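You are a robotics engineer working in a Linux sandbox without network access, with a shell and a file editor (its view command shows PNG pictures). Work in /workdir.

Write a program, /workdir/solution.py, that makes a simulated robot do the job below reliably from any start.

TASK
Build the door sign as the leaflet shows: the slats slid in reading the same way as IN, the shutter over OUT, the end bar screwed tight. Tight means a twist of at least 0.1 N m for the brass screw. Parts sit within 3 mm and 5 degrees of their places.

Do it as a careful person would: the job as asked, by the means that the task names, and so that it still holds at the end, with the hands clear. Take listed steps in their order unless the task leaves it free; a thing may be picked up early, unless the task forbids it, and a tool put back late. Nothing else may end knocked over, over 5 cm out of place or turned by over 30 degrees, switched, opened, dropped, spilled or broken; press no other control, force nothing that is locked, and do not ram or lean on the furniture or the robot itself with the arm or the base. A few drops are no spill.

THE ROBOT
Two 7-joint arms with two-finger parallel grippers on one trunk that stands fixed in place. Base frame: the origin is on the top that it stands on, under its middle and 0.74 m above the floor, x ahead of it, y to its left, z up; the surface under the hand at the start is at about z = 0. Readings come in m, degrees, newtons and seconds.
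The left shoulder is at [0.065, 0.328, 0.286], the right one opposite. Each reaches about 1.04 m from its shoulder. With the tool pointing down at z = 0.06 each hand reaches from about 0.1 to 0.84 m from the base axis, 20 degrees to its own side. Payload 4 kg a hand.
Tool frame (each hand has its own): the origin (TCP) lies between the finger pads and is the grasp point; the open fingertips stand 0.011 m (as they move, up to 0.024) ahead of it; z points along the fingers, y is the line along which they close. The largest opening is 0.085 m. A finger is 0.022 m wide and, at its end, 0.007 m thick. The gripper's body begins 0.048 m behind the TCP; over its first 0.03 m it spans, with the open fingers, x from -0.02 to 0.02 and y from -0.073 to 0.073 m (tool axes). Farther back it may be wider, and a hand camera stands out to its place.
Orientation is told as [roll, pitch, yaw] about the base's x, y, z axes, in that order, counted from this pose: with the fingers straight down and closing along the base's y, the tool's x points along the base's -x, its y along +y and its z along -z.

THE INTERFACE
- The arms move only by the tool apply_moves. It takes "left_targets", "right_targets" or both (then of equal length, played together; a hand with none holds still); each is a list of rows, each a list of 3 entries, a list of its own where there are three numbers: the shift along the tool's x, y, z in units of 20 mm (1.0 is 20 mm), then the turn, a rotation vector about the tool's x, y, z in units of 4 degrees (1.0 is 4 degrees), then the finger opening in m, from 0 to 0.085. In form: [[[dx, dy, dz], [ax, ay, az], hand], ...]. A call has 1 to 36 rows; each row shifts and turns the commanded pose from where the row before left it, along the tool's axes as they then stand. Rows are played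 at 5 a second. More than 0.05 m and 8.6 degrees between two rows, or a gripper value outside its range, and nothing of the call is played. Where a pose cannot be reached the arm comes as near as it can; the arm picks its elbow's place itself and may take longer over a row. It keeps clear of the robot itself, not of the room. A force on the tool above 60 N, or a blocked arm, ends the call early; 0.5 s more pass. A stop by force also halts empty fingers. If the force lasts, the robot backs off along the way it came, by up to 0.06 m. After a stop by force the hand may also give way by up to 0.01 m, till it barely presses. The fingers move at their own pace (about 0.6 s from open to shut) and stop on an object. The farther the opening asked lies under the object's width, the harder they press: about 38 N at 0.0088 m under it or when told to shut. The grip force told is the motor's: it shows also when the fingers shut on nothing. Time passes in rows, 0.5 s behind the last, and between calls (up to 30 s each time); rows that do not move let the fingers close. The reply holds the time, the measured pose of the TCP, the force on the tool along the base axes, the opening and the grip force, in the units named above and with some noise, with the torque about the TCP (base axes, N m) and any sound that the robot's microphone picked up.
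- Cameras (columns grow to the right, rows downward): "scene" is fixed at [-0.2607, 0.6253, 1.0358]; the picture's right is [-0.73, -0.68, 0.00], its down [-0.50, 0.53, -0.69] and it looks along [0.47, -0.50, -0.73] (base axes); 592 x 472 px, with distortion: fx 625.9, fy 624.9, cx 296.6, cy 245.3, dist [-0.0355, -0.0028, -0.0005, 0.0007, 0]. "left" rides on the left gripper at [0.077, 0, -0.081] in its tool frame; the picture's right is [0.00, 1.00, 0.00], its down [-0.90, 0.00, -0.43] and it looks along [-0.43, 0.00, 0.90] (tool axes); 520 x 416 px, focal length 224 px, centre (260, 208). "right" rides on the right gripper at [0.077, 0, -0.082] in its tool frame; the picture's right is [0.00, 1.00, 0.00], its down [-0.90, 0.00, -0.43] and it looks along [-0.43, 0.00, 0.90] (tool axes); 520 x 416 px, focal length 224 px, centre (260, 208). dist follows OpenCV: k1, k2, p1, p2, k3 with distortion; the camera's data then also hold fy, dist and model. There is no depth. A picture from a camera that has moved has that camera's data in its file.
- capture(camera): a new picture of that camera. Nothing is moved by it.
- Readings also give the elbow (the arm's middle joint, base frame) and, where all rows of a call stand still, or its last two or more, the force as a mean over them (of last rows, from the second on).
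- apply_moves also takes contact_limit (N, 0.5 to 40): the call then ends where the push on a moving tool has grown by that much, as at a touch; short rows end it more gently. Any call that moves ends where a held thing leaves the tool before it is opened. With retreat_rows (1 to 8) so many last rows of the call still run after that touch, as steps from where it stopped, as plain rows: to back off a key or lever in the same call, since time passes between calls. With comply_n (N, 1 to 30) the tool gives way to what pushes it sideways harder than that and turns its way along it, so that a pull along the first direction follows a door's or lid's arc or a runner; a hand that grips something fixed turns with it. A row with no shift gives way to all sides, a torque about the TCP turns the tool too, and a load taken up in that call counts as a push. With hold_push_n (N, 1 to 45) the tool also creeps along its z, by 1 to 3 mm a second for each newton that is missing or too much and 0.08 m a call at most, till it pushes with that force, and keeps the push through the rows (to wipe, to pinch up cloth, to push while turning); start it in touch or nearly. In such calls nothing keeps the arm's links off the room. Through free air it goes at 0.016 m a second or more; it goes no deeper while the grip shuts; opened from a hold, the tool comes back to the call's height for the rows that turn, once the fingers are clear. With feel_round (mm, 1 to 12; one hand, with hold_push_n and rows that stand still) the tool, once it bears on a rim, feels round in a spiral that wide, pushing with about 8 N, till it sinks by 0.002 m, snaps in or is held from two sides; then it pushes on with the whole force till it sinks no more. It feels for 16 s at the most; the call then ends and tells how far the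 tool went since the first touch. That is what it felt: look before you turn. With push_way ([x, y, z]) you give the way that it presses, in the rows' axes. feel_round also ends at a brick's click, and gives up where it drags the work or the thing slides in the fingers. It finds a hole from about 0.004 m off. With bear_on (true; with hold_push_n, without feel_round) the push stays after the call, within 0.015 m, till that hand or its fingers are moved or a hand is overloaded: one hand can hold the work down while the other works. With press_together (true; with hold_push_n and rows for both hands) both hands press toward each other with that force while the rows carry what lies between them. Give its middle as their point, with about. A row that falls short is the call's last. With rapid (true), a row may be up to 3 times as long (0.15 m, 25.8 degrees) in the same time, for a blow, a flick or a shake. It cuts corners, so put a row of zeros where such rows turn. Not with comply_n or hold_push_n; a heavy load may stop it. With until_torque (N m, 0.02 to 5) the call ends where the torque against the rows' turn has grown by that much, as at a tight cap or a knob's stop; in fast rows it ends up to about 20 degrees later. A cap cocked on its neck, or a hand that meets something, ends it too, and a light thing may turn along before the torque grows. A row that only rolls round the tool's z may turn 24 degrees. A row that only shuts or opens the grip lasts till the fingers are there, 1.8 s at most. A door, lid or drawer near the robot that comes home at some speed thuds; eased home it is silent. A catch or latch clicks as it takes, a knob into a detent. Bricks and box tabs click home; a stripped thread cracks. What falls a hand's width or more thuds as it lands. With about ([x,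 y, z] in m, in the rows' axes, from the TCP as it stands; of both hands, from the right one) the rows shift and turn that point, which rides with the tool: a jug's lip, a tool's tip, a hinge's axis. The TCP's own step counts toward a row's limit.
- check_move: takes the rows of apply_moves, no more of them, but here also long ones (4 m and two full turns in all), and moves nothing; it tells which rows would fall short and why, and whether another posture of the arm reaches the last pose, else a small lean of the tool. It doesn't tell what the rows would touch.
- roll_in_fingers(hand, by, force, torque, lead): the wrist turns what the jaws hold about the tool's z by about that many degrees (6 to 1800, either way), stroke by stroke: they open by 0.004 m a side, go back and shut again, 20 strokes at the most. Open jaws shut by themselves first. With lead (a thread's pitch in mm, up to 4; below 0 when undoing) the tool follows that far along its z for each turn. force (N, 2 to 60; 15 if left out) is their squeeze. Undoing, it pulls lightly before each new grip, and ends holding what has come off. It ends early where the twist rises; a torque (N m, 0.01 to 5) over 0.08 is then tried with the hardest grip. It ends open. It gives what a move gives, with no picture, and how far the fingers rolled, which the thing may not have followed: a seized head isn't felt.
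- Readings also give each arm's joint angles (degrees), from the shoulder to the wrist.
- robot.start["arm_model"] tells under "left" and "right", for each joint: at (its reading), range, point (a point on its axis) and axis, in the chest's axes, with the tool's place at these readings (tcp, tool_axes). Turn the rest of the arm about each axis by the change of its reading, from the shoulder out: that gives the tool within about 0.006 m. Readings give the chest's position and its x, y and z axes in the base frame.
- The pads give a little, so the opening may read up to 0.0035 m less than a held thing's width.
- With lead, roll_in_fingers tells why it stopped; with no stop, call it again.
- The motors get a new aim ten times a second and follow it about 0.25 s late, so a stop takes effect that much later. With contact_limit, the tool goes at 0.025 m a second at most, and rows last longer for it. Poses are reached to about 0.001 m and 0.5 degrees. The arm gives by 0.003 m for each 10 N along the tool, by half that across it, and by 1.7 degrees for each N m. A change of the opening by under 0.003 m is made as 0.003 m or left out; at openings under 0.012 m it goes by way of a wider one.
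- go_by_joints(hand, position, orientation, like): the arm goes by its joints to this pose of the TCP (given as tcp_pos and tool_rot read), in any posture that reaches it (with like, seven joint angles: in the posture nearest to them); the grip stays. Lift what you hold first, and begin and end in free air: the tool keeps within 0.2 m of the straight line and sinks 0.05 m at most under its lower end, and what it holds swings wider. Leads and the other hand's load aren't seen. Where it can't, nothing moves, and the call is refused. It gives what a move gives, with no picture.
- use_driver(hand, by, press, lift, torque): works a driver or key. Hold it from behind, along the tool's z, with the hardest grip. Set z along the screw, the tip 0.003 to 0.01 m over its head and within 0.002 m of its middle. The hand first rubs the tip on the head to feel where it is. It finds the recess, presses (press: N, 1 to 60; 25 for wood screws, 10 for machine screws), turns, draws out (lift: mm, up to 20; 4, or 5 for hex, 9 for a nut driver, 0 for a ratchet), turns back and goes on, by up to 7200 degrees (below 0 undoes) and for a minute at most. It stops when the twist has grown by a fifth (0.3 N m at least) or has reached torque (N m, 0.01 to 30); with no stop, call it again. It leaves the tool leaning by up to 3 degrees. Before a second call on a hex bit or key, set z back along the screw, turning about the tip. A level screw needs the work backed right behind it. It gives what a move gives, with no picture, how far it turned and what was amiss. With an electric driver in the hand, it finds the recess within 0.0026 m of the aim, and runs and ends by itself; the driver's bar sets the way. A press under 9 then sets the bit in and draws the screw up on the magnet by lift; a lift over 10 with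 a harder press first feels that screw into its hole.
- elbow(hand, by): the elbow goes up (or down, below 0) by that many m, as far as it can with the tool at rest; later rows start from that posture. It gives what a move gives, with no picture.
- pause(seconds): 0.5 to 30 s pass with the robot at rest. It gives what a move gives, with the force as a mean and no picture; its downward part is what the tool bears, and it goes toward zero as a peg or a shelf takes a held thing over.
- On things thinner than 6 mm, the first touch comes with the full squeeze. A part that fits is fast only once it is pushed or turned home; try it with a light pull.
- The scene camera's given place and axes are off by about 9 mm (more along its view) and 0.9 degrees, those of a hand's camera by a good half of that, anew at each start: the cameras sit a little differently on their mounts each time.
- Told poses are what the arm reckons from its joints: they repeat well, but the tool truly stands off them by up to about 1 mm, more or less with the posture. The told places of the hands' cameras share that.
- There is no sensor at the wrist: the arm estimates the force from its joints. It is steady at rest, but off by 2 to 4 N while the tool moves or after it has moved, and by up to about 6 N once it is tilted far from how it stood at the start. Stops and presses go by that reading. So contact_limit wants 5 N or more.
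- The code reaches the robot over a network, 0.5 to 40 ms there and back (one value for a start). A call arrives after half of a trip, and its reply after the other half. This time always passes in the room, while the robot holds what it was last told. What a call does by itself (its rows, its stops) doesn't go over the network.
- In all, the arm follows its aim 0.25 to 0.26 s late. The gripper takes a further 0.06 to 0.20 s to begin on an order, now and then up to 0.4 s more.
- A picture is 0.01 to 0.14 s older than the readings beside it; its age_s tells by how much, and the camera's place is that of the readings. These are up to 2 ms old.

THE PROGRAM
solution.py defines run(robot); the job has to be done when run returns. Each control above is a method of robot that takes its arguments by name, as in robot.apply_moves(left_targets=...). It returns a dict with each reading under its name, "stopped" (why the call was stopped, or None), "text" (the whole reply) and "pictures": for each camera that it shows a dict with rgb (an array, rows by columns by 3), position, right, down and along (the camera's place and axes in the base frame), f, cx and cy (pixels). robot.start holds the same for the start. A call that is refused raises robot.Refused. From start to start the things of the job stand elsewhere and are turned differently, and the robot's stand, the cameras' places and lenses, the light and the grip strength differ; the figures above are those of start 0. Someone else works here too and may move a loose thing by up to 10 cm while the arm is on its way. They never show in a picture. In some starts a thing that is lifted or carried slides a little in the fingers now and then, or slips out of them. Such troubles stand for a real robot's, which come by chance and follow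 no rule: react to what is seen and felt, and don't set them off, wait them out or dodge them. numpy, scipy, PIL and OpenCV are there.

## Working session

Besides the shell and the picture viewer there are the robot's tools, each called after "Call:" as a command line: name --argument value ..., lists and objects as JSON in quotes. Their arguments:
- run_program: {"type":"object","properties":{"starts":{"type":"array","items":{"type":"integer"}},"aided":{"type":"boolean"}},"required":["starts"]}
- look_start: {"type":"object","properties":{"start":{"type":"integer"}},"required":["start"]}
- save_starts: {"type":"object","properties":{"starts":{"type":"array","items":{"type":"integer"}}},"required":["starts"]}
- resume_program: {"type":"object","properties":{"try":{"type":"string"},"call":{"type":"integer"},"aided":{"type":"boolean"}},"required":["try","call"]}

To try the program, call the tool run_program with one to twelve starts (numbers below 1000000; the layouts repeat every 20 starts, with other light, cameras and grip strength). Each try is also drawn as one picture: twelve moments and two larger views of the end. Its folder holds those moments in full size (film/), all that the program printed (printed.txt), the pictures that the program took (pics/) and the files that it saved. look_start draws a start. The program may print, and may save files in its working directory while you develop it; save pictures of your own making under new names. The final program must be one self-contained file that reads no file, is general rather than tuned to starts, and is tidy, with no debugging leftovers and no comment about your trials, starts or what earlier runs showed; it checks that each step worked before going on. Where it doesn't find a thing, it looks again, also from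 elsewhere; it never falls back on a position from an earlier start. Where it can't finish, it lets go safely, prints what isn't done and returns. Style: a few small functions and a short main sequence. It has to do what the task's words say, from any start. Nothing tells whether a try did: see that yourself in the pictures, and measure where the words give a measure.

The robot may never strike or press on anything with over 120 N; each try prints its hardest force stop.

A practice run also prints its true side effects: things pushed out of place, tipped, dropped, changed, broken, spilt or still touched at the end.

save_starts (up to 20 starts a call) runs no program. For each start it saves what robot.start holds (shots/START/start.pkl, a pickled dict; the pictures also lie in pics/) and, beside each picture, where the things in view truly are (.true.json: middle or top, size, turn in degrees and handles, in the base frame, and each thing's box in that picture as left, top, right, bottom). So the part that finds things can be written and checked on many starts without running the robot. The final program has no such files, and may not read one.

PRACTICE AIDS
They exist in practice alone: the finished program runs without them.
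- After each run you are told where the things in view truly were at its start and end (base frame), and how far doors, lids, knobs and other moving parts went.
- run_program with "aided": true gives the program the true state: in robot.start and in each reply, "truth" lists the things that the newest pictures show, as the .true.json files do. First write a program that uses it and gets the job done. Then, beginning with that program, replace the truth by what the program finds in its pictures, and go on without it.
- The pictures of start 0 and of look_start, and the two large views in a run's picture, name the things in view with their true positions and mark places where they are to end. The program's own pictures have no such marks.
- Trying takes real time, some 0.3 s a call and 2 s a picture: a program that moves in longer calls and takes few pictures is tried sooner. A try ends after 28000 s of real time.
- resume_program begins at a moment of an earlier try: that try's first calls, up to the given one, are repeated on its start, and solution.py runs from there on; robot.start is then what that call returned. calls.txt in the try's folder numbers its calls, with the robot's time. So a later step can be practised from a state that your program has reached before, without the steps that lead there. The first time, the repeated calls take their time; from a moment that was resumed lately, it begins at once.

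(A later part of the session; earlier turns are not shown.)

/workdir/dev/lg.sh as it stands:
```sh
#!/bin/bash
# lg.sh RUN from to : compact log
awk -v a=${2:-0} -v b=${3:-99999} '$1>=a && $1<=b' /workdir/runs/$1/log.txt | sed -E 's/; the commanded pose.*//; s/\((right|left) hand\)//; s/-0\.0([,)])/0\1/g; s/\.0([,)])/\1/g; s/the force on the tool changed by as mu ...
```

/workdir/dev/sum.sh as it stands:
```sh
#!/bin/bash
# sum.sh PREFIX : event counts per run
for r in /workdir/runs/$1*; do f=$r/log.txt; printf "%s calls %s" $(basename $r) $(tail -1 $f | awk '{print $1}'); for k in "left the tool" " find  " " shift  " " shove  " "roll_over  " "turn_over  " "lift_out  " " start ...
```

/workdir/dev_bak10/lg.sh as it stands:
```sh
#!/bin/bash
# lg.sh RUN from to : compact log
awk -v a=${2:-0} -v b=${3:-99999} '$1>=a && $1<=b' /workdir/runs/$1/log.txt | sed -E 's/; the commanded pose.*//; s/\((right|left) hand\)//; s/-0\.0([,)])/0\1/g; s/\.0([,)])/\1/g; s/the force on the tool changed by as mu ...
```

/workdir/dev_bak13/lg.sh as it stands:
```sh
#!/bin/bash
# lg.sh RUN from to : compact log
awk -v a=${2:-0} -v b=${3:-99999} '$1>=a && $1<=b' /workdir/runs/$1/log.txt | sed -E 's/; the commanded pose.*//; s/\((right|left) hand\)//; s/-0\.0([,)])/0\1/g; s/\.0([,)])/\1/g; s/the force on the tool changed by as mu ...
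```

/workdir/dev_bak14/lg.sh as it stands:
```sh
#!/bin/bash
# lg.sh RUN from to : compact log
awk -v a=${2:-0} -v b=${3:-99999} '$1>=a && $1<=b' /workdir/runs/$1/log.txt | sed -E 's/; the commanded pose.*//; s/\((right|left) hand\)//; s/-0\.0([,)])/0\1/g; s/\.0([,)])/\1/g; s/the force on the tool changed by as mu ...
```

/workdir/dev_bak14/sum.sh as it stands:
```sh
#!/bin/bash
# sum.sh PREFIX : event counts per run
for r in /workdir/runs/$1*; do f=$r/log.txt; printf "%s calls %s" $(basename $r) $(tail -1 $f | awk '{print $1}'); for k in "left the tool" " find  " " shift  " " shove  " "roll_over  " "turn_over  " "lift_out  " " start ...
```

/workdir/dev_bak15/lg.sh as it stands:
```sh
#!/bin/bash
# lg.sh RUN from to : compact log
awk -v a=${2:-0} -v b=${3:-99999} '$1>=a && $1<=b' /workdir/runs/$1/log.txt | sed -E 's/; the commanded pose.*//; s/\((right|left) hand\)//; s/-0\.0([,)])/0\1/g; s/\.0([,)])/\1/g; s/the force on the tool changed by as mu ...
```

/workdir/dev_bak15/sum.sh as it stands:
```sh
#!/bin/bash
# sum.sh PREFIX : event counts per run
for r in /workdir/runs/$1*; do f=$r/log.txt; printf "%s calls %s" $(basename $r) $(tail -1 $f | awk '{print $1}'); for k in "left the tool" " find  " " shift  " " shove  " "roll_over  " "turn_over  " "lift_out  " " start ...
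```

```bash
cd /workdir; for d in runs/071_*; do echo $d $(grep END $d/log.txt | cut -c1-220); done; dev/sum.sh 071; W=150 dev/lg.sh 071_start165 0 1100 | grep -E "bring [a-z]|put_aside|steady.*NO|!|find|touch|stroke|drive|NEAR|WALL|posture|start_in|close_on|clear_lane" | head -150
```

```text
runs/071_start161 639 1024 END na(-19.9,35.9,22.0,0.0) ho(-20.1,-0.2,22.0,0.0) sh(-60.4,-36.9,27.0,-180.0) en(70.3,-0.1,18.0,90.0) sc(69.3,-0.0,17.0,69.0)
runs/071_start165 1057 1690 END na(-20.3,35.6,22.0,0.0) ho(-19.6,-0.8,22.0,0.0) sh(-61.0,-36.4,27.0,-180.0) en(70.2,-0.5,18.0,-90.0) sc(70.2,-0.5,17.0,56.0)
runs/071_start170 669 1105 END na(-20.3,35.2,22.0,0.0) ho(-20.6,-0.3,22.0,0.0) sh(-61.2,-36.7,27.0,-180.0) en(69.6,-1.2,18.0,-90.0) sc(70.0,-0.2,17.0,79.0)
071_start161 calls 639 | left the 2 | find 2 | shift 5 | shove 0 | roll_ove 0 | turn_ove 0 | lift_out 0 | start_in 3 | stroke 2 | drive 1 | put_asid 2 | steady . 2 | close_on 0 | elbow 16 | ! 2
071_start165 calls 1057 | left the 2 | find 3 | shift 4 | shove 0 | roll_ove 1 | turn_ove 0 | lift_out 0 | start_in 7 | stroke 4 | drive 2 | put_asid 7 | steady . 3 | close_on 0 | elbow 53 | ! 2
071_start170 calls 669 | left the 0 | find 1 | shift 4 | shove 0 | roll_ove 0 | turn_ove 0 | lift_out 0 | start_in 3 | stroke 1 | drive 1 | put_asid 0 | steady . 0 | close_on 1 | elbow 40 | ! 0
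92 142 locate [16] screwdriver [0.158, -0.129] 0.55 0.24 OK (222.5,203.2,0,173.2) true(1.5,0.4,15,0.8) tilt0
92 142 clear_lane 
119 207 close_on L board (0,0,38.7,0) OK w45.9 f30.7
128 227 start_in_track name slat 0.03575 0.0005
128 227 bring name slat [[(145.3,35.8,44.5,180)]] None
141 246 close_on L name slat (0,0,28,180) OK w24.8 f30.8
160 275 put_aside name slat
174 295 start_in_track name slat 0.03575 0.0005
174 295 bring name slat [[(145.3,35.8,44.5,180)]] None
181 303 close_on L name slat (0,0,28,180) OK w24.8 f30.9
185 308 steady L v185 NO [[0, 0.89], [-2.75, 0.96], [-4, 0.9], [-4.75, 0.98], [-5, 0.75]] true(0.8,-0.3,1.6,-0.4) tilt 0
185 308 put_aside name slat
190 316 touch l [0.4, -0.2, 3.2] tip 7.3 w24.8
192 318 bring name slat [[(145.3,35.8,44.5,180)]] None
200 325 close_on L name slat (0,0,28,180) OK w24.8 f30.9
204 330 steady L v204 NO [[0, 0.87], [-1.5, 0.97], [-2.25, 0.91], [-2.5, 0.97], [-2.5, 0.77]] true(0.6,0.4,3.5,0.5) tilt 0
204 330 put_aside name slat
209 338 touch l [0.9, -0.1, 1.7] tip 5.8 w24.8
211 341 bring name slat [[(145.3,35.8,44.5,180)]] None
219 348 close_on L name slat (0,0,28,180) OK w24.8 f30.4
230 363 put_aside name slat
240 376 start_in_track name slat 0.03575 0.001
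240 376 bring name slat [[(145.3,35.8,45,180)]] None
248 385 close_on L name slat (0,0,28,180) OK w24.8 f30.8
259 400 put_aside name slat
269 414 start_in_track name slat 0.03575 0
269 414 bring name slat [[(145.3,35.8,44,180)]] None
276 421 close_on L name slat (0,0,28,180) OK w24.8 f30.8
287 436 put_aside name slat
297 450 start_in_track name slat 0.03575 0.001
297 450 bring name slat [[(145.3,35.8,45,180)]] None
305 459 close_on L name slat (0,0,28,180) OK w24.8 f30.6
309 464 steady L v309 NO [[0.5, 0.88], [-3.75, 0.96], [-5.75, 0.86], [-6, 0.97], [-5.75, 0.43]] true(1,-0.1,1,-0.3) tilt 0
309 464 put_aside name slat
312 469 ! l wanted (371.1,39,53.3,-90) at (368.9,34.2,53.2,-97.3) w0.0 stopped in row 8 : the held thing left the tool
313 470 find name slat
326 483 bring name slat [[(145.3,35.8,45,180)]] None
336 499 close_on L name slat (0,0,28,180) OK w25.1 f30.5
362 539 start_in_track hours slat 0 0.0005
362 539 bring hours slat [[(145.3,0,44.5,180)]] None
388 578 close_on R hours slat (0,0,28,180) OK w25.1 f31.0
413 617 start_in_track shutter -0.03575 0.0005
413 617 bring shutter [[(105.5,-35.8,44.5,180)]] None
439 656 close_on L shutter (0,0,28,180) OK w24.8 f30.5
458 683 bring end bar [[(70,0,50.5,-90)],[(70,0,50.5,90)]] 0.0103
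483 720 close_on R end bar (0,0,34.5,0) OK w16.8 f30.2
484 722 ! r wanted (428,-328.6,71.9,47.2) at (427.6,-328.4,67.7,47.4) w0.0 stopped in row 5 : the held thing left the tool
485 724 find end bar
498 737 bring end bar [[(70,0,50.5,-90)],[(70,0,50.5,90)]] 0.0103
507 750 close_on R end bar (0,0,34.5,0) OK w15.8 f31.0
521 778 find end bar
534 791 bring end bar [[(70,0,50.5,-90)],[(70,0,50.5,90)]] 0.0103
545 808 close_on R end bar (0,0,34.5,180) OK w16.8 f31.0
558 829 touch r [-0.8, 0.3, 3.6] tip 25.6 w0.0
559 830 bring screw [7] 0.026
586 868 close_on L screw (0,0,26.3,20) OK w11.2 f31.0
594 882 bring screw [7] 0.026
607 896 close_on L screw (-11.5,0,25,0.0 p50) OK w10.6 f30.9
625 923 touch l [0.2, 0.2, 13.2] tip 35.2 w0.0
634 937 touch l [0, -0.5, 3.0] tip 26.0 w20.1
714 1146 roll 2.0 xyz [0.2483, -0.0726, 0.0552] q7 -71.3 it turns too hard, or the strokes slip, at about 0.02 N m
744 1259 tighten screwdriver
744 1259 bring screwdriver None
744 1259 shift screwdriver [800] -> [1.016,L,(-49.4,0,26.7,180.0 p-20),(150.8,-235.5,0,180)] 
744 1259 pick L screwdriver (-49.4,0,26.7,180.0 p-20)
748 1267 locate [v748] screwdriver [0.223, 0.203] 0.13 OK (223.3,203.4,0,173.6) true(2.3,0.7,15,0.4) tilt0
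748 1267 confirm v748 screwdriver OK s0.75 (223.3,203.4,0,173.6) true(2.3,0.6,15,0.4) tilt0
750 1268 confirm v750 screwdriver OK s0.66 (223.5,203.4,0,173.6) true(2.5,0.6,15,0.4) tilt0
753 1272 confirm v753 screwdriver OK s0.61 (224.8,203.5,0,173.8) true(3.8,0.9,15,0.2) tilt1
753 1272 close_on L screwdriver (-49.4,0,26.7,180.0 p-20) OK w33.3 f30.7
761 1286 bring screwdriver None
761 1286 pick L screwdriver (-78.6,0,23.4,0.0 p55)
769 1298 locate [v769] screwdriver [0.151, -0.235] 0.13 OK (147.6,-235.6,0,-179.8) true(0.6,0.4,15,-0.2) tilt0
769 1298 confirm v769 screwdriver OK s0.77 (147.6,-235.6,0,-179.8) true(0.6,0.4,15,-0.2) tilt0
771 1300 confirm v771 screwdriver OK s0.79 (147.4,-235.7,0,-180) true(0.4,0.3,15,0) tilt0
774 1304 confirm v774 screwdriver OK s0.73 (147.6,-235.8,0,179.9) true(0.6,0.2,15,0.1) tilt1
774 1304 close_on L screwdriver (-78.6,0,23.4,0.0 p55) OK w33.3 f30.7
788 1327 drive L (132.4,11.5,102,48.0 p-87)
791 1332 touch l [-0.6, -0.5, 8.0] tip 158.7 w32.0
793 1334 drive NO 
806 1357 touch l [0, 0.8, 3.6] tip 4.2 w32.0
812 1364 bring screwdriver None
812 1364 pick L screwdriver (-78.6,0,23.4,0.0 p55)
817 1369 locate [v817] screwdriver [0.148, -0.236] 0.13 OK (143.6,-236.8,0,178.5) true(0.6,0.3,15,0.5) tilt0
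817 1369 confirm v817 screwdriver OK s0.80 (143.6,-236.8,0,178.6) true(0.6,0.3,15,0.4) tilt0
819 1370 confirm v819 screwdriver OK s0.81 (143.9,-237,0,178.5) true(0.9,0.1,15,0.5) tilt0
822 1374 confirm v822 screwdriver OK s0.68 (143.7,-236.9,0,179) true(0.7,0.1,15,0) tilt0
822 1374 close_on L screwdriver (-78.6,0,23.4,0.0 p55) OK w33.7 f30.5
832 1391 drive L (132.4,11.5,102,48.0 p-87)
835 1396 touch l [0.1, 0.1, 8.3] tip 158.6 w33.7
840 1401 stroke L (249.1,-73.7,0,10.2)
842 1406 touch l [0.1, 0.3, 4.1] tip 186.7 w33.7
876 1443 stroke NO 
879 1450 touch l [-0.4, 0.3, 8.1] tip 158.6 w33.3
884 1455 stroke L (249,-73.8,0,4.3)
925 1504 stroke NO 
928 1512 touch l [0.4, 1.4, 7.8] tip 158.4 w33.3
933 1516 stroke L (249,-73.6,0,2.5)
935 1522 touch l [0.5, 0.4, 4.1] tip 186.4 w32.0
971 1561 stroke NO 
974 1569 touch l [-0.1, 0, 8.2] tip 158.5 w32.0
979 1574 stroke L (249.3,-76.4,0,0.9)
981 1580 touch l [0.5, 0.4, 2.9] tip 185.4 w32.0
989 1588 stroke OK 
989 1588 drive OK 
1013 1627 touch l [-0.1, -0.3, 7.9] tip 29.9 w0.0
1030 1649 put_back screwdriver
1030 1649 shift screwdriver [(224.8,203.5,0,173.8)] -> [0.2472,L,(-49.4,0,26.7,180.0 p-20),(224.8,203.5,0,173.8)] 
1030 1649 pick L screwdriver (-49.4,0,26.7,180.0 p-20)
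1034 1656 locate [v1034] screwdriver [0.144, -0.237] 0.13 OK (142.9,-238,0,177.7) true(1.9,0.1,15,0.3) tilt0
1034 1656 confirm v1034 screwdriver OK s0.79 (142.8,-238,0,177.7) true(1.8,0.1,15,0.3) tilt0
1036 1658 confirm v1036 screwdriver OK s0.61 (143.4,-238,0,177.7) true(2.4,0.1,15,0.3) tilt0
1039 1661 confirm v1039 screwdriver OK s0.65 (143.6,-238,0,177.5) true(2.6,0.1,15,-0.5) tilt3
1039 1661 close_on L screwdriver (-49.4,0,26.7,180.0 p-20) OK w32.7 f31.0
1045 1673 touch l [-0.1, -0.9, 0.7] tip 3.4 w31.7
1047 1676 shift screwdriver [(224.8,203.5,0,173.8)] -> [0.2472,L,(-49.4,0,26.7,180.0 p-20),(224.8,203.5,0,173.8)] 
1050 1678 locate [v1050] screwdriver [0.225, 0.204] 0.13 OK (223.6,200.6,0,172.6) true(1.6,-0.2,15,0.4) tilt0
1050 1678 confirm v1050 screwdriver OK s0.78 (223.5,200.6,0,172.6) true(1.6,-0.2,15,0.4) tilt0
```

View /workdir/runs/071_start165/film.png

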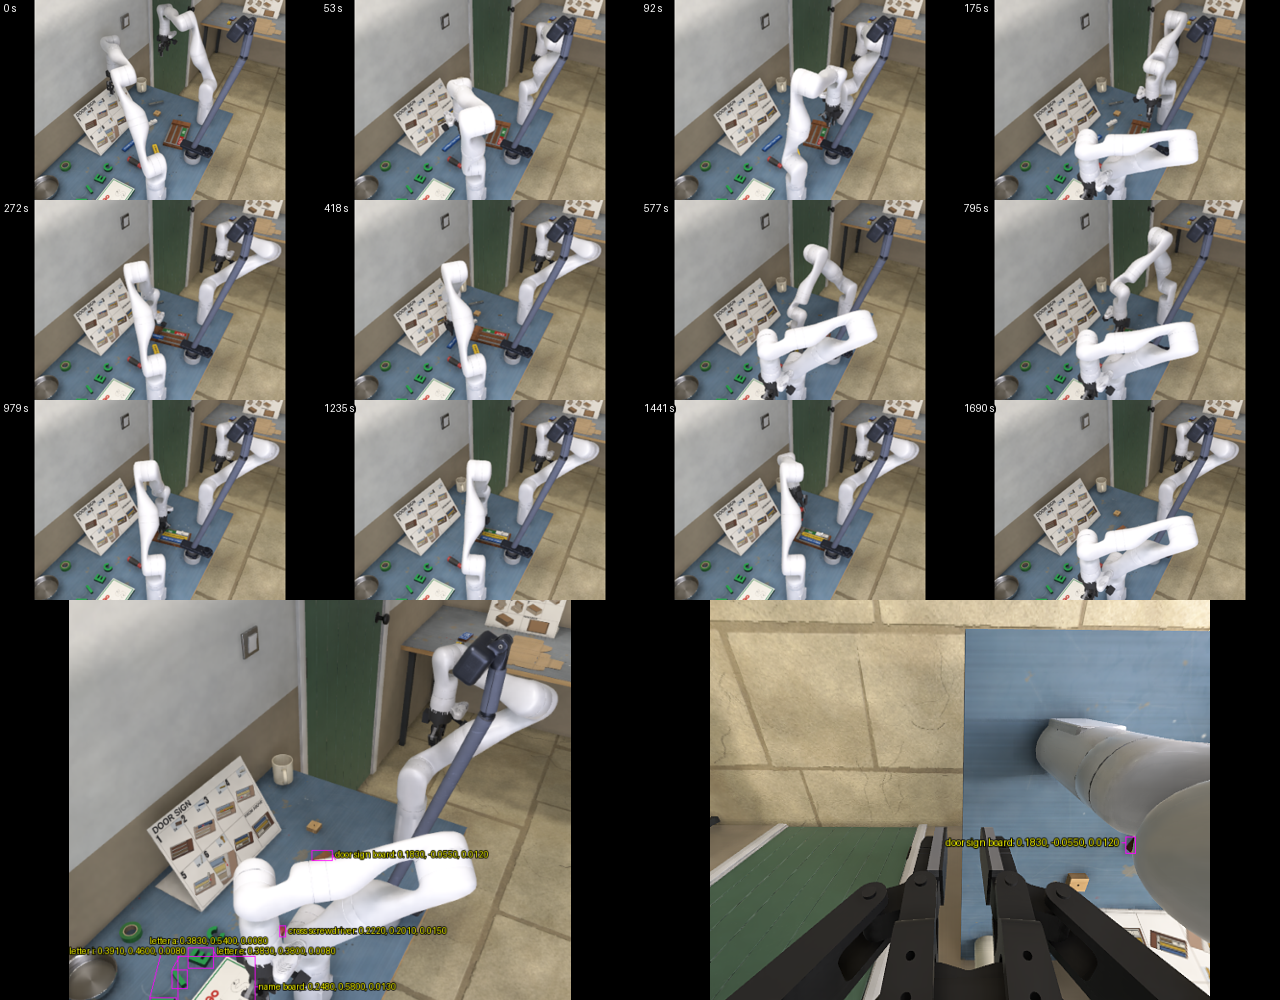

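```bash
cd /workdir; W=190 dev/lg.sh 071_start165 141 162;  W=190 dev/lg.sh 071_start165 219 232; W=190 dev/lg.sh 071_start165 248 261; W=190 dev/lg.sh 071_start165 276 290; W=190 dev/lg.sh 071_start165 336 352; ls -la --time-style=full-iso runs/071_start16[15]/{solution.py,log.txt,film.png} runs/071_start170/{solution.py,log.txt}; uptime
```

```text
141 246 confirm v141 name slat OK s0.96 (372.8,73.8,0,-99.9) true(-0.2,0.2,6,-0.1) tilt0
141 246 close_on L name slat (0,0,28,180) OK w24.8 f30.8
141 246 pick OK 
141 246 carry L (347.5,-17.4,44.5,-169.7)
145 253 elbow left [33, 38, -16, 109, 18, 35, -23] 
147 257 elbow left [37, 39, -15, 107, 17, 36, 34] 
149 260 elbow left [40, 40, -14, 105, 15, 37, 92] 
151 263 carry OK 
152 263 confirm v152 board OK s0.94 (191.2,-82.3,0,10.1) true(-0.1,0.3,12,-0.1) tilt0
152 263 steady L v152 OK [[-0.25, 0.87], [0, 0.99], [0, 0.95], [0, 0.99], [-0.25, 0.79]] true(0.7,0.3,5.7,0.4) tilt 0
152 263 bring -> [L,(145.3,35.8,16.5,0)] 
157 270 follow [v157] NO s0.33 (191.2,-82.3,0,10.1) true(-0.1,0.3,12,-0.1) tilt0
160 275 follow [v160] OK s0.93 (191.1,-82.6,0,10.1) true(0,0.6,12,-0.1) tilt0
160 275 put_aside name slat
160 275 lay L (371.1,37.4,0,90)
160 275 carry L (371.1,37,26.9,-90)
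219 348 confirm v219 name slat OK s0.85 (372.3,37.5,0,90.1) true(0.5,0.3,6,-0.1) tilt0
219 348 close_on L name slat (0,0,28,180) OK w24.8 f30.4
219 348 pick OK 
219 348 carry L (347.6,-17.9,44.5,-169.8)
222 353 carry OK 
223 353 confirm v223 board OK s0.93 (191.2,-82.4,0,10.1) true(-0.1,0.4,12,-0.1) tilt0
223 353 steady L v223 OK [[0, 0.85], [0, 0.99], [0, 0.93], [0, 0.99], [-0.25, 0.8]] true(0.8,0.3,5.9,-0.2) tilt 0
223 353 bring -> [L,(145.3,35.7,16.5,0)] 
227 358 follow [v227] NO s0.33 (191.2,-82.4,0,10.1) true(-0.1,0.4,12,-0.1) tilt0
230 363 follow [v230] OK s0.91 (191.5,-82.7,0,10.2) true(-0.4,0.8,12,-0.2) tilt0
230 363 put_aside name slat
230 363 lay L (371.5,37.3,0,90)
230 363 carry L (371.5,37.2,27.7,-90)
248 385 confirm v248 name slat OK s0.85 (370,37.6,0,90) true(0.4,0,6,0) tilt0
248 385 close_on L name slat (0,0,28,180) OK w24.8 f30.8
248 385 pick OK 
248 385 carry L (347.8,-18.6,45,-169.8)
251 390 carry OK 
252 390 confirm v252 board OK s0.93 (190.7,-82.3,0,9.8) true(0.3,0.2,12,0.2) tilt0
252 390 steady L v252 OK [[0, 0.85], [0, 0.99], [0, 0.93], [0, 0.99], [0, 0.78]] true(0.3,0.9,5.1,0) tilt 0
252 390 bring -> [L,(145.3,35.7,17,0)] 
256 396 follow [v256] NO s0.43 (190.7,-82.3,0,9.8) true(0.3,0.2,12,0.2) tilt0
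259 400 follow [v259] OK s0.91 (191,-82.4,0,10.2) true(0.1,0.4,12,-0.2) tilt0
259 400 put_aside name slat
259 400 lay L (371,37.6,0,90)
259 400 carry L (371,37.5,26.8,-90)
276 421 confirm v276 name slat OK s0.87 (371.2,38.7,0,89.9) true(0.3,0.2,6,0.1) tilt0
276 421 close_on L name slat (0,0,28,180) OK w24.8 f30.8
276 421 pick OK 
276 421 carry L (347.9,-18.2,44,-169.7)
279 426 carry OK 
280 426 confirm v280 board OK s0.93 (191.2,-82.5,0,10.2) true(-0.1,0.5,12,-0.2) tilt0
280 426 steady L v280 OK [[0, 0.87], [0, 0.99], [0, 0.93], [0, 0.99], [-0.25, 0.73]] true(0.6,-0.2,4.9,-0.4) tilt 0
280 426 bring -> [L,(145.3,35.8,16,0)] 
284 432 follow [v284] NO s0.33 (191.2,-82.5,0,10.2) true(-0.1,0.5,12,-0.2) tilt0
287 436 follow [v287] OK s0.95 (191,-82.4,0,10.1) true(0.1,0.4,12,-0.1) tilt0
287 436 put_aside name slat
287 436 lay L (371,37.6,0,90)
287 436 carry L (371,38.5,27.1,-90)
336 499 confirm v336 name slat OK s0.89 (368,33.5,0,82.6) true(0.5,0,6,0.4) tilt0
336 499 close_on L name slat (0,0,28,180) OK w25.1 f30.5
336 499 pick OK 
336 499 carry L (347.3,-18.2,45,-169.9)
339 504 elbow left [38, 39, -16, 105, 16, 38, 91] 
340 505 carry OK 
341 505 confirm v341 board OK s0.94 (191.1,-82.6,0,10.2) true(0,0.6,12,-0.2) tilt0
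341 505 steady L v341 OK [[0, 0.84], [0, 0.99], [0, 0.89], [0, 0.99], [-0.25, 0.81]] true(0.1,0.3,5.7,-0.2) tilt 0
341 505 bring -> [L,(145.3,35.8,17,0)] 
345 510 follow [v345] OK s0.93 (184.7,-84.3,0,10.7) true(0.4,0.2,12,0.3) tilt0
345 510 steady L v345 OK [[0, 0.88], [0, 0.99], [0, 0.92], [0, 0.99], [0, 0.94]] true(1,0,5.2,-0.2) tilt 0
347 513 push_home name slat 0.03575 0.136
-rw-r--r-- 1 agent agent 1444967 1970-01-01 00:00:00.000000000 +0000 runs/071_start161/film.png
-rw-r--r-- 1 agent agent   26636 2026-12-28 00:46:15.228414535 +0000 runs/071_start161/log.txt
-rw-r--r-- 1 agent agent   88501 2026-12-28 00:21:03.184848193 +0000 runs/071_start161/solution.py
-rw-r--r-- 1 agent agent 1366829 1970-01-01 00:00:00.000000000 +0000 runs/071_start165/film.png
-rw-r--r-- 1 agent agent   43751 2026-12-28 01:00:49.012920616 +0000 runs/071_start165/log.txt
-rw-r--r-- 1 agent agent   88501 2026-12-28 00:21:02.557418191 +0000 runs/071_start165/solution.py
-rw-r--r-- 1 agent agent   22733 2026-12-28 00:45:35.525287417 +0000 runs/071_start170/log.txt
-rw-r--r-- 1 agent agent   88501 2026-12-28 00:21:02.070278847 +0000 runs/071_start170/solution.py
 01:07:03 up 18:25,  0 users,  load average: 0.00, 0.03, 0.11
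```

```bash
cd /workdir; wc -l dev/p*.py; cat dev/p5_job.py
```

```text
  273 dev/p1_arm.py
  359 dev/p2_see.py
  113 dev/p3_bench.py
  431 dev/p4_hands.py
  305 dev/p5_job.py
 1481 total


def nose_depth(board, slat, pose, track):
    """How far the slat's nose lies under the rails of the track; below 0 if it does not."""
    local = np.linalg.inv(board.pose) @ pose
    x, y, z = min(moved(local, [[slat.low[0], 0, 0], [slat.high[0], 0, 0]]), key=lambda end: end[0])
    return MOUTH - x if abs(y - track) < 0.004 and abs(z - FACE) < 0.005 and abs(local[1, 0]) < 0.1 else -1.0


def start_in_track(hands, slat, track, lift):
    """Sets the slat's nose squarely under the rails and lets go, or else lays the slat aside again."""
    half, board = slat.high[0], hands.board
    depth = min(0.03, half / 2)
    arm, place = hands.fetch(slat, [[frame(MOUTH + 0.006 + half, track, FACE + lift) @ slat.grips[0]]])
    mouth = arm.tool_for(board.pose @ place)
    if arm.slide(frame(z=0.005) @ mouth, 0.01):
        arm.slide(mouth, 0.002)
    nose = [-half * place[0, 0], 0, 0]
    sag = moved(board.pose @ place, nose) - moved(arm.pose @ arm.held, nose)
    if arm.stopped or sag[2] < -0.0016:
        return hands.put_aside(arm)
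    inward = 0.006 + depth
    for _ in range(3):
        arm.slide(frame(*sag) @ arm.tool_for(board.pose @ frame(-inward) @ place), 0.004)
        if hands.dropped(arm):
            return
        view, pose = hands.look(arm), arm.pose @ arm.held
        if not (hands.follow([view]) and hands.steady(arm, view) and nose_depth(board, slat, pose, track) > 0.009):
            arm.slide(frame(z=-0.001) @ arm.aim)
            arm.slide(frame(*board.pose[:2, 0] * (depth + 0.015)) @ arm.aim, 0.004)
            if not hands.follow([hands.look(arm)]) or nose_depth(board, slat, arm.pose @ arm.held, track) < 0.003:
                hands.put_aside(arm)
                hands.inspect(HOLE, 0)
                return
            break
        if abs(pose[:2, 0] @ board.pose[:2, 1]) < 0.025:
            break
        inward = 0.008 + nose_depth(board, slat, pose, track)
    slat.pose = arm.pose @ arm.held
    arm.release()
    arm.rise(0.06)


def push_home(hands, slat, track, gap):
    """Pushes the slat with the shut fingers over the gap to the closed end, until the bare track begins where it should."""
    home, board = CLOSED_END + 2 * slat.high[0], hands.board
    for _ in range(3):
        behind = board.pose @ frame(home + gap + 0.019, track, FACE + 0.0035 + fingertip(0))
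        push = frame(*board.pose[:2, 0] * -(gap + 0.0105))
        arm, start, _ = hands.easiest([behind @ frame(yaw=yaw) @ pointing() for yaw in (180, 0)], onward=[push])
        hands.reach(arm, frame(z=0.03) @ start, 0.0)
        if arm.slide(start, 0.005, contact_limit=8):
            arm.slide(push @ start, 0.007)
            arm.slide(frame(*board.pose[:2, 0] * 0.005) @ arm.aim)
        view, xs = hands.inspect(home, track), np.arange(home - 0.008, home + 0.008, 0.0005)
        plane = board.pose @ frame(0, track, FACE + 0.007)
        bare = sum(chart([view], colour, plane, xs, np.arange(-0.007, 0.0071, 0.001)).mean(0) for colour in ("wood", "green"))
        if -0.003 < xs[(bare > 0.5).argmax()] - home < 0.0036:
            return
    raise Unfinished("the " + slat.name + " does not go home")


def slide_in(hands, slat, track):
    for lift in (0.0005, 0.0005, 0.001, 0.0, 0.001, 0.0005):
        start_in_track(hands, slat, track, lift)
        depth = nose_depth(hands.board, slat, slat.pose, track)
        if depth > 0.003:
            slat.fitted, slat.pose = True, None
            return push_home(hands, slat, track, MOUTH - depth - CLOSED_END)
    raise Unfinished("the " + slat.name + " does not enter its track")


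def lift_out(hands, bar):
    """Takes a bar that lies wrongly in its pocket by its end, one finger down in the shutter's track, and lays it aside."""
    bar.pose = hands.board.pose @ frame(HOLE, 0, POCKET_FLOOR, 90)
    arm, pose, _ = hands.easiest([hands.board.pose @ frame(HOLE, -TRACK, FACE + 0.001 + fingertip(0.02), yaw) @ pointing()
                                  for yaw in (90, -90)])
    hands.reach(arm, frame(z=0.04) @ pose, 0.04)
    if not arm.slide(pose, 0.004, contact_limit=8):
        arm.slide(frame(z=0.002) @ arm.aim)
    arm.grip(0.0)
    arm.load, arm.held = bar, np.linalg.inv(arm.pose) @ bar.pose
    hands.put_aside(arm)


def roll_over(hands, arm, bar):
    """Sets the bar down tilted past its edge, so that it comes to lie on its next side."""
    def tools(spot):
        return arm.tool_for(spot), arm.tool_for(spot @ frame(yaw=90) @ pitch(51) @ frame(-bar.width / 2, yaw=-90))

    bar.pose = footprint(arm.pose @ arm.held)
    spot = min(hands.bench.spots(bar)[:300], key=lambda spot: max(0.5, *(hands.bench.effort(arm, tool, bar) for tool in tools(spot))))
    upright, tilted = tools(spot)
    if hands.carry(arm, upright):
        arm.slide(frame(z=0.008) @ tilted, 0.02)
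        arm.slide(frame(z=-0.002) @ tilted, 0.001, contact_limit=5)
        arm.grip(bar.width + 0.004)
        arm.load, bar.pose = None, spot
        arm.slide(arm.aim @ frame(z=-0.04), 0.005)
        arm.slide(frame(z=0.08) @ upright)
        hands.find(bar)
    hands.put_aside(arm)


def lower_bar(hands, bar):
    """Lowers the bar to the mouth of its pocket, the fingertips just above the slats, and lets go, or else lays it aside again."""
    arm, place = hands.bring(bar, [[frame(HOLE, 0, FACE, 90) @ grip] for grip in bar.grips], POCKET_FLOOR)
    if arm.load and dark_spot(arm.reference, arm.reference.tool @ arm.held @ frame(z=bar.top)) is None:
        roll_over(hands, arm, bar)
    if arm.load:
        goal = arm.tool_for(hands.board.pose @ place)
        goal[2, 3] = SLAT_TOP + 0.0008 + fingertip(bar.width)
        arm.slide(frame(z=0.014) @ goal, 0.01)
        error = (goal - frame(z=-0.014) @ arm.pose)[:3, 3]
        arm.slide(frame(*error[:2] * 0.7) @ goal, 0.002, contact_limit=6)
        if not hands.dropped(arm) and np.linalg.norm((arm.pose - goal)[:2, 3]) < 0.0015 and arm.pose[2, 3] < goal[2, 3] + 0.003:
            bar.pose = arm.pose @ arm.held
            arm.release()
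        hands.put_aside(arm)


def set_bar(hands, bar):
    for _ in range(30):
        local = np.linalg.inv(hands.board.pose @ frame(HOLE)) @ bar.pose
        if abs(local[0, 3]) > 0.008 or abs(local[1, 3]) > 0.02 or abs(local[0, 0]) > 0.2:
            lower_bar(hands, bar)
            continue
        hole = dark_spot(hands.inspect(HOLE, 0), hands.board.pose @ frame(HOLE, 0, BAR_TOP))
        if hole is not None and abs(hands.feel(0.04) - BAR_TOP) < 0.0015:
            bar.fitted, bar.pose = True, None
            return
        lift_out(hands, bar)
    raise Unfinished("the end bar is not in its pocket")


def stand_screw(hands, screw):
    """Drops the screw into the bar's hole, feeling for it before letting go."""
    offsets = [(0, 0), (2, 0), (-2, 0), (0, 2), (0, -2), (2, 2), (-2, -2), (2, -2), (-2, 2), (4, 0), (-4, 0)]
    ways = [[frame(HOLE, 0, BAR_TOP, yaw) @ SCREW_STANDING @ SCREW_GRIP] for yaw in range(90, 271, 30)]
    for _ in range(5):
        arm, place = hands.fetch(screw, ways, BAR_TOP)
        rim = arm.tool_for(hands.board.pose @ place)
        entered = False
        for offset in offsets if arm.travel(frame(z=0.012) @ rim) else ():
            aim = frame(*moved(frame(yaw=heading(rim)), [*offset, 0]) / 1000) @ rim
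            arm.slide(frame(z=0.003) @ aim, 0.004)
            arm.slide(frame(z=-0.0085) @ aim, 0.002, contact_limit=6)
            entered = arm.pose[2, 3] < rim[2, 3] - 0.005
            if entered or arm.width < screw.width - 0.003:
                break
            arm.slide(frame(z=0.004) @ arm.aim)
        if entered or arm.width < screw.width - 0.003:
            arm.release()
            arm.rise(0.1)
            hands.inspect(HOLE, 0)
            if 0.029 < hands.feel(0.04) < 0.037:
                screw.fitted, screw.pose = True, None
                return
            screw.pose = hands.board.pose @ frame(HOLE)
            hands.find(screw)
        else:
            hands.put_aside(arm)
    raise Unfinished("the screw is not in its hole")


def straddle(hands):
    """Sets the open fingers on the bar on both sides of the screw's head, clear of the slat's end; returns the arm."""
    for _ in range(3):
        arm, pose, _ = hands.easiest([hands.board.pose @ frame(HOLE + 0.006, 0, BAR_TOP + fingertip(0.02), yaw) @ pointing()
                                      for yaw in (0, 180)])
        hands.reach(arm, frame(z=0.03) @ pose, 0.02)
        if arm.slide(frame(z=0.004) @ pose, 0.005, contact_limit=8):
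            arm.slide(frame(z=-0.003) @ pose, 0.001, contact_limit=5)
        if abs(arm.pose[2, 3] - pose[2, 3]) < 0.0015:
            return arm
        hands.inspect(HOLE, 0)
    raise Unfinished("the fingers do not get to the screw's head")


def roll_down(hands):
    """Rolls the screw between the fingertips, which pass just above the slats, until it resists or sinks out of their reach."""
    arm, stalls = straddle(hands), 0
    start = arm.at(*arm.polar(hands.board.pose @ frame(HOLE))[:2], arm.pose[2, 3] + 0.0021, 90)
    arm.slide(frame(z=0.004) @ arm.aim)
    for _ in range(20):
        arm.travel(frame(z=0.001) @ start)
        arm.slide(start)
        arm.note(hands.robot.roll_in_fingers(hand=arm.side, by=180, force=15, torque=0.08))
        arm.aim, arm.adrift = arm.pose, True
        stalls += arm.reply["fingers rolled"] < 30
        if stalls == 2:
            break
    hands.inspect(HOLE, 0)


def gauge_tip(hands, arm, place):
    """Touches the bench with the screwdriver and looks at its tip, to learn how it now sits in the fingers."""
    touch = arm.tool_for(hands.board.pose @ place)
    arm.slide(frame(z=0.042) @ touch)
    arm.slide(frame(z=0.014) @ touch, 0.01)
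    missed = arm.slide(frame(z=-0.008) @ touch, 0.002, contact_limit=8)
    bottom = arm.pose[2, 3]
    arm.slide(frame(z=0.01) @ arm.aim, 0.005)
    if hands.dropped(arm) or missed:
        return False
    tip = arm.pose @ arm.held @ DRIVER_LYING
    bit = dark_spot(hands.look(arm), frame(*tip[:2, 3], arm.pose[2, 3] - bottom, heading(arm.pose)) @ frame(-0.003), 0.003)
    if bit is not None:
        seen = bit @ frame(0.003)
        seen[:3, :3] = Rotation.align_vectors([(seen - arm.pose)[:3, 3]], [(tip - arm.pose)[:3, 3]])[0].as_matrix() @ tip[:3, :3]
        arm.held = np.linalg.inv(arm.pose) @ seen @ np.linalg.inv(DRIVER_LYING)
    return bit is not None


def stroke(hands, arm, axis):
    """Gives the screw a quarter turn; True once it is so tight that it takes the board along, which needs 0.2 N m."""
    def tool(height, turn):
        return arm.tool_for(axis @ frame(0, 0, height, turn) @ DRIVER_STANDING)

    before, tight, twists = heading(hands.board.pose), False, [0.0]
    arm.slide(tool(0.037, SWING), 0.005)
    arm.slide(tool(0.024, SWING), 0.001, contact_limit=8)
    height = max((arm.pose @ arm.held @ DRIVER_LYING)[2, 3] - 0.0028, 0.0245)
    for turn in range(SWING - 8, -SWING - 1, -8):
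        arm.play([tool(height, turn + 4), tool(height, turn)])
        if arm.stopped or not hands.follow([hands.look(arm)]):
            break
        twists.append(arm.reply[arm.side + "_moment"][2])
        tight = wrap(before - heading(hands.board.pose)) > 6 or np.mean(twists[-2:]) > 0.65
        if tight:
            break
    arm.play([tool(height + 0.001, turn + 3), tool(height + 0.003, turn + 5)])
    arm.slide(tool(0.042, turn + 5), 0.003)
    return tight


def drive(hands, arm, place):
    """Works the screwdriver, looking at its tip and at the screw's head before each stroke; tells whether the screw got tight."""
    for _ in range(8):
        if not gauge_tip(hands, arm, place):
            break
        axis = frame(*moved(hands.board.pose, [HOLE, 0, 0]), heading(arm.aim) - SWING)
        arm.slide(arm.lifted(arm.aim, 0.042), 0.01)
        arm.slide(arm.tool_for(axis @ frame(0, 0, 0.042, SWING) @ frame(0, 0.015) @ DRIVER_STANDING), 0.02)
        view = hands.look(arm)
        if hands.dropped(arm) or not hands.follow([view]):
            break
        head = dark_spot(view, frame(*moved(hands.board.pose, [HOLE, 0, 0.028]), heading(axis)), 0.0052, "cold light")
        if head is None:
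            break
        if stroke(hands, arm, head @ frame(z=-0.028)):
            return True
    return False


def tighten(hands, driver):
    ways = [[frame(0.14, 0.02, 0, yaw + SWING), *(frame(HOLE, 0, 0.03, yaw + turn) for turn in range(-SWING, SWING + 1, 16))]
            for yaw in range(0, 360, 15)]
    for _ in range(6):
        arm, place = hands.fetch(driver, np.array(ways) @ DRIVER_STANDING @ DRIVER_GRIP)
        tight = drive(hands, arm, place)
        if arm.load and not hands.dropped(arm):
            hands.lay(arm, driver.pose)
            hands.put_aside(arm)
        hands.inspect(HOLE, 0)
        if tight and abs(hands.feel(0.037) - 0.03) < 0.0015:
            return
    raise Unfinished("the screw does not get tight")


def put_back(hands, thing):
    for _ in range(8):
        effort, arm, grip, home = hands.shift(thing, [thing.home])
        if effort > 6:
            break
        if alike(thing.pose, home):
            if hands.approach(arm, thing, grip):
                return
        elif hands.pick(arm, thing, grip):
            hands.lay(arm, home)
            hands.put_aside(arm)
    raise Unfinished("the " + thing.name + " is not back in its place")


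def run(robot):
    hands = Hands(robot)
    _, name, hours, shutter, bar, screw, driver = hands.things
    steps = [("find the parts", hands.survey),
             ("make room at the board's mouth", hands.clear_lane),
             ("slide in the name slat", lambda: slide_in(hands, name, TRACK)),
             ("slide in the hours slat", lambda: slide_in(hands, hours, 0.0)),
             ("slide the shutter over OUT", lambda: slide_in(hands, shutter, -TRACK)),
             ("set the end bar", lambda: set_bar(hands, bar)),
             ("put in the screw", lambda: stand_screw(hands, screw)),
             ("run the screw down", lambda: roll_down(hands)),
             ("tighten the screw", lambda: tighten(hands, driver)),
             ("make sure that the shutter still covers OUT", lambda: push_home(hands, shutter, -TRACK, 0.012)),
             ("put the screwdriver back", lambda: put_back(hands, driver))]
    try:
        while steps:
            steps[0][1]()
            steps.pop(0)
    except (Unfinished, robot.Refused) as reason:
        print(f"Stopped: {reason}. Not done:", ", ".join(what for what, _ in steps))
    hands.withdraw()
```

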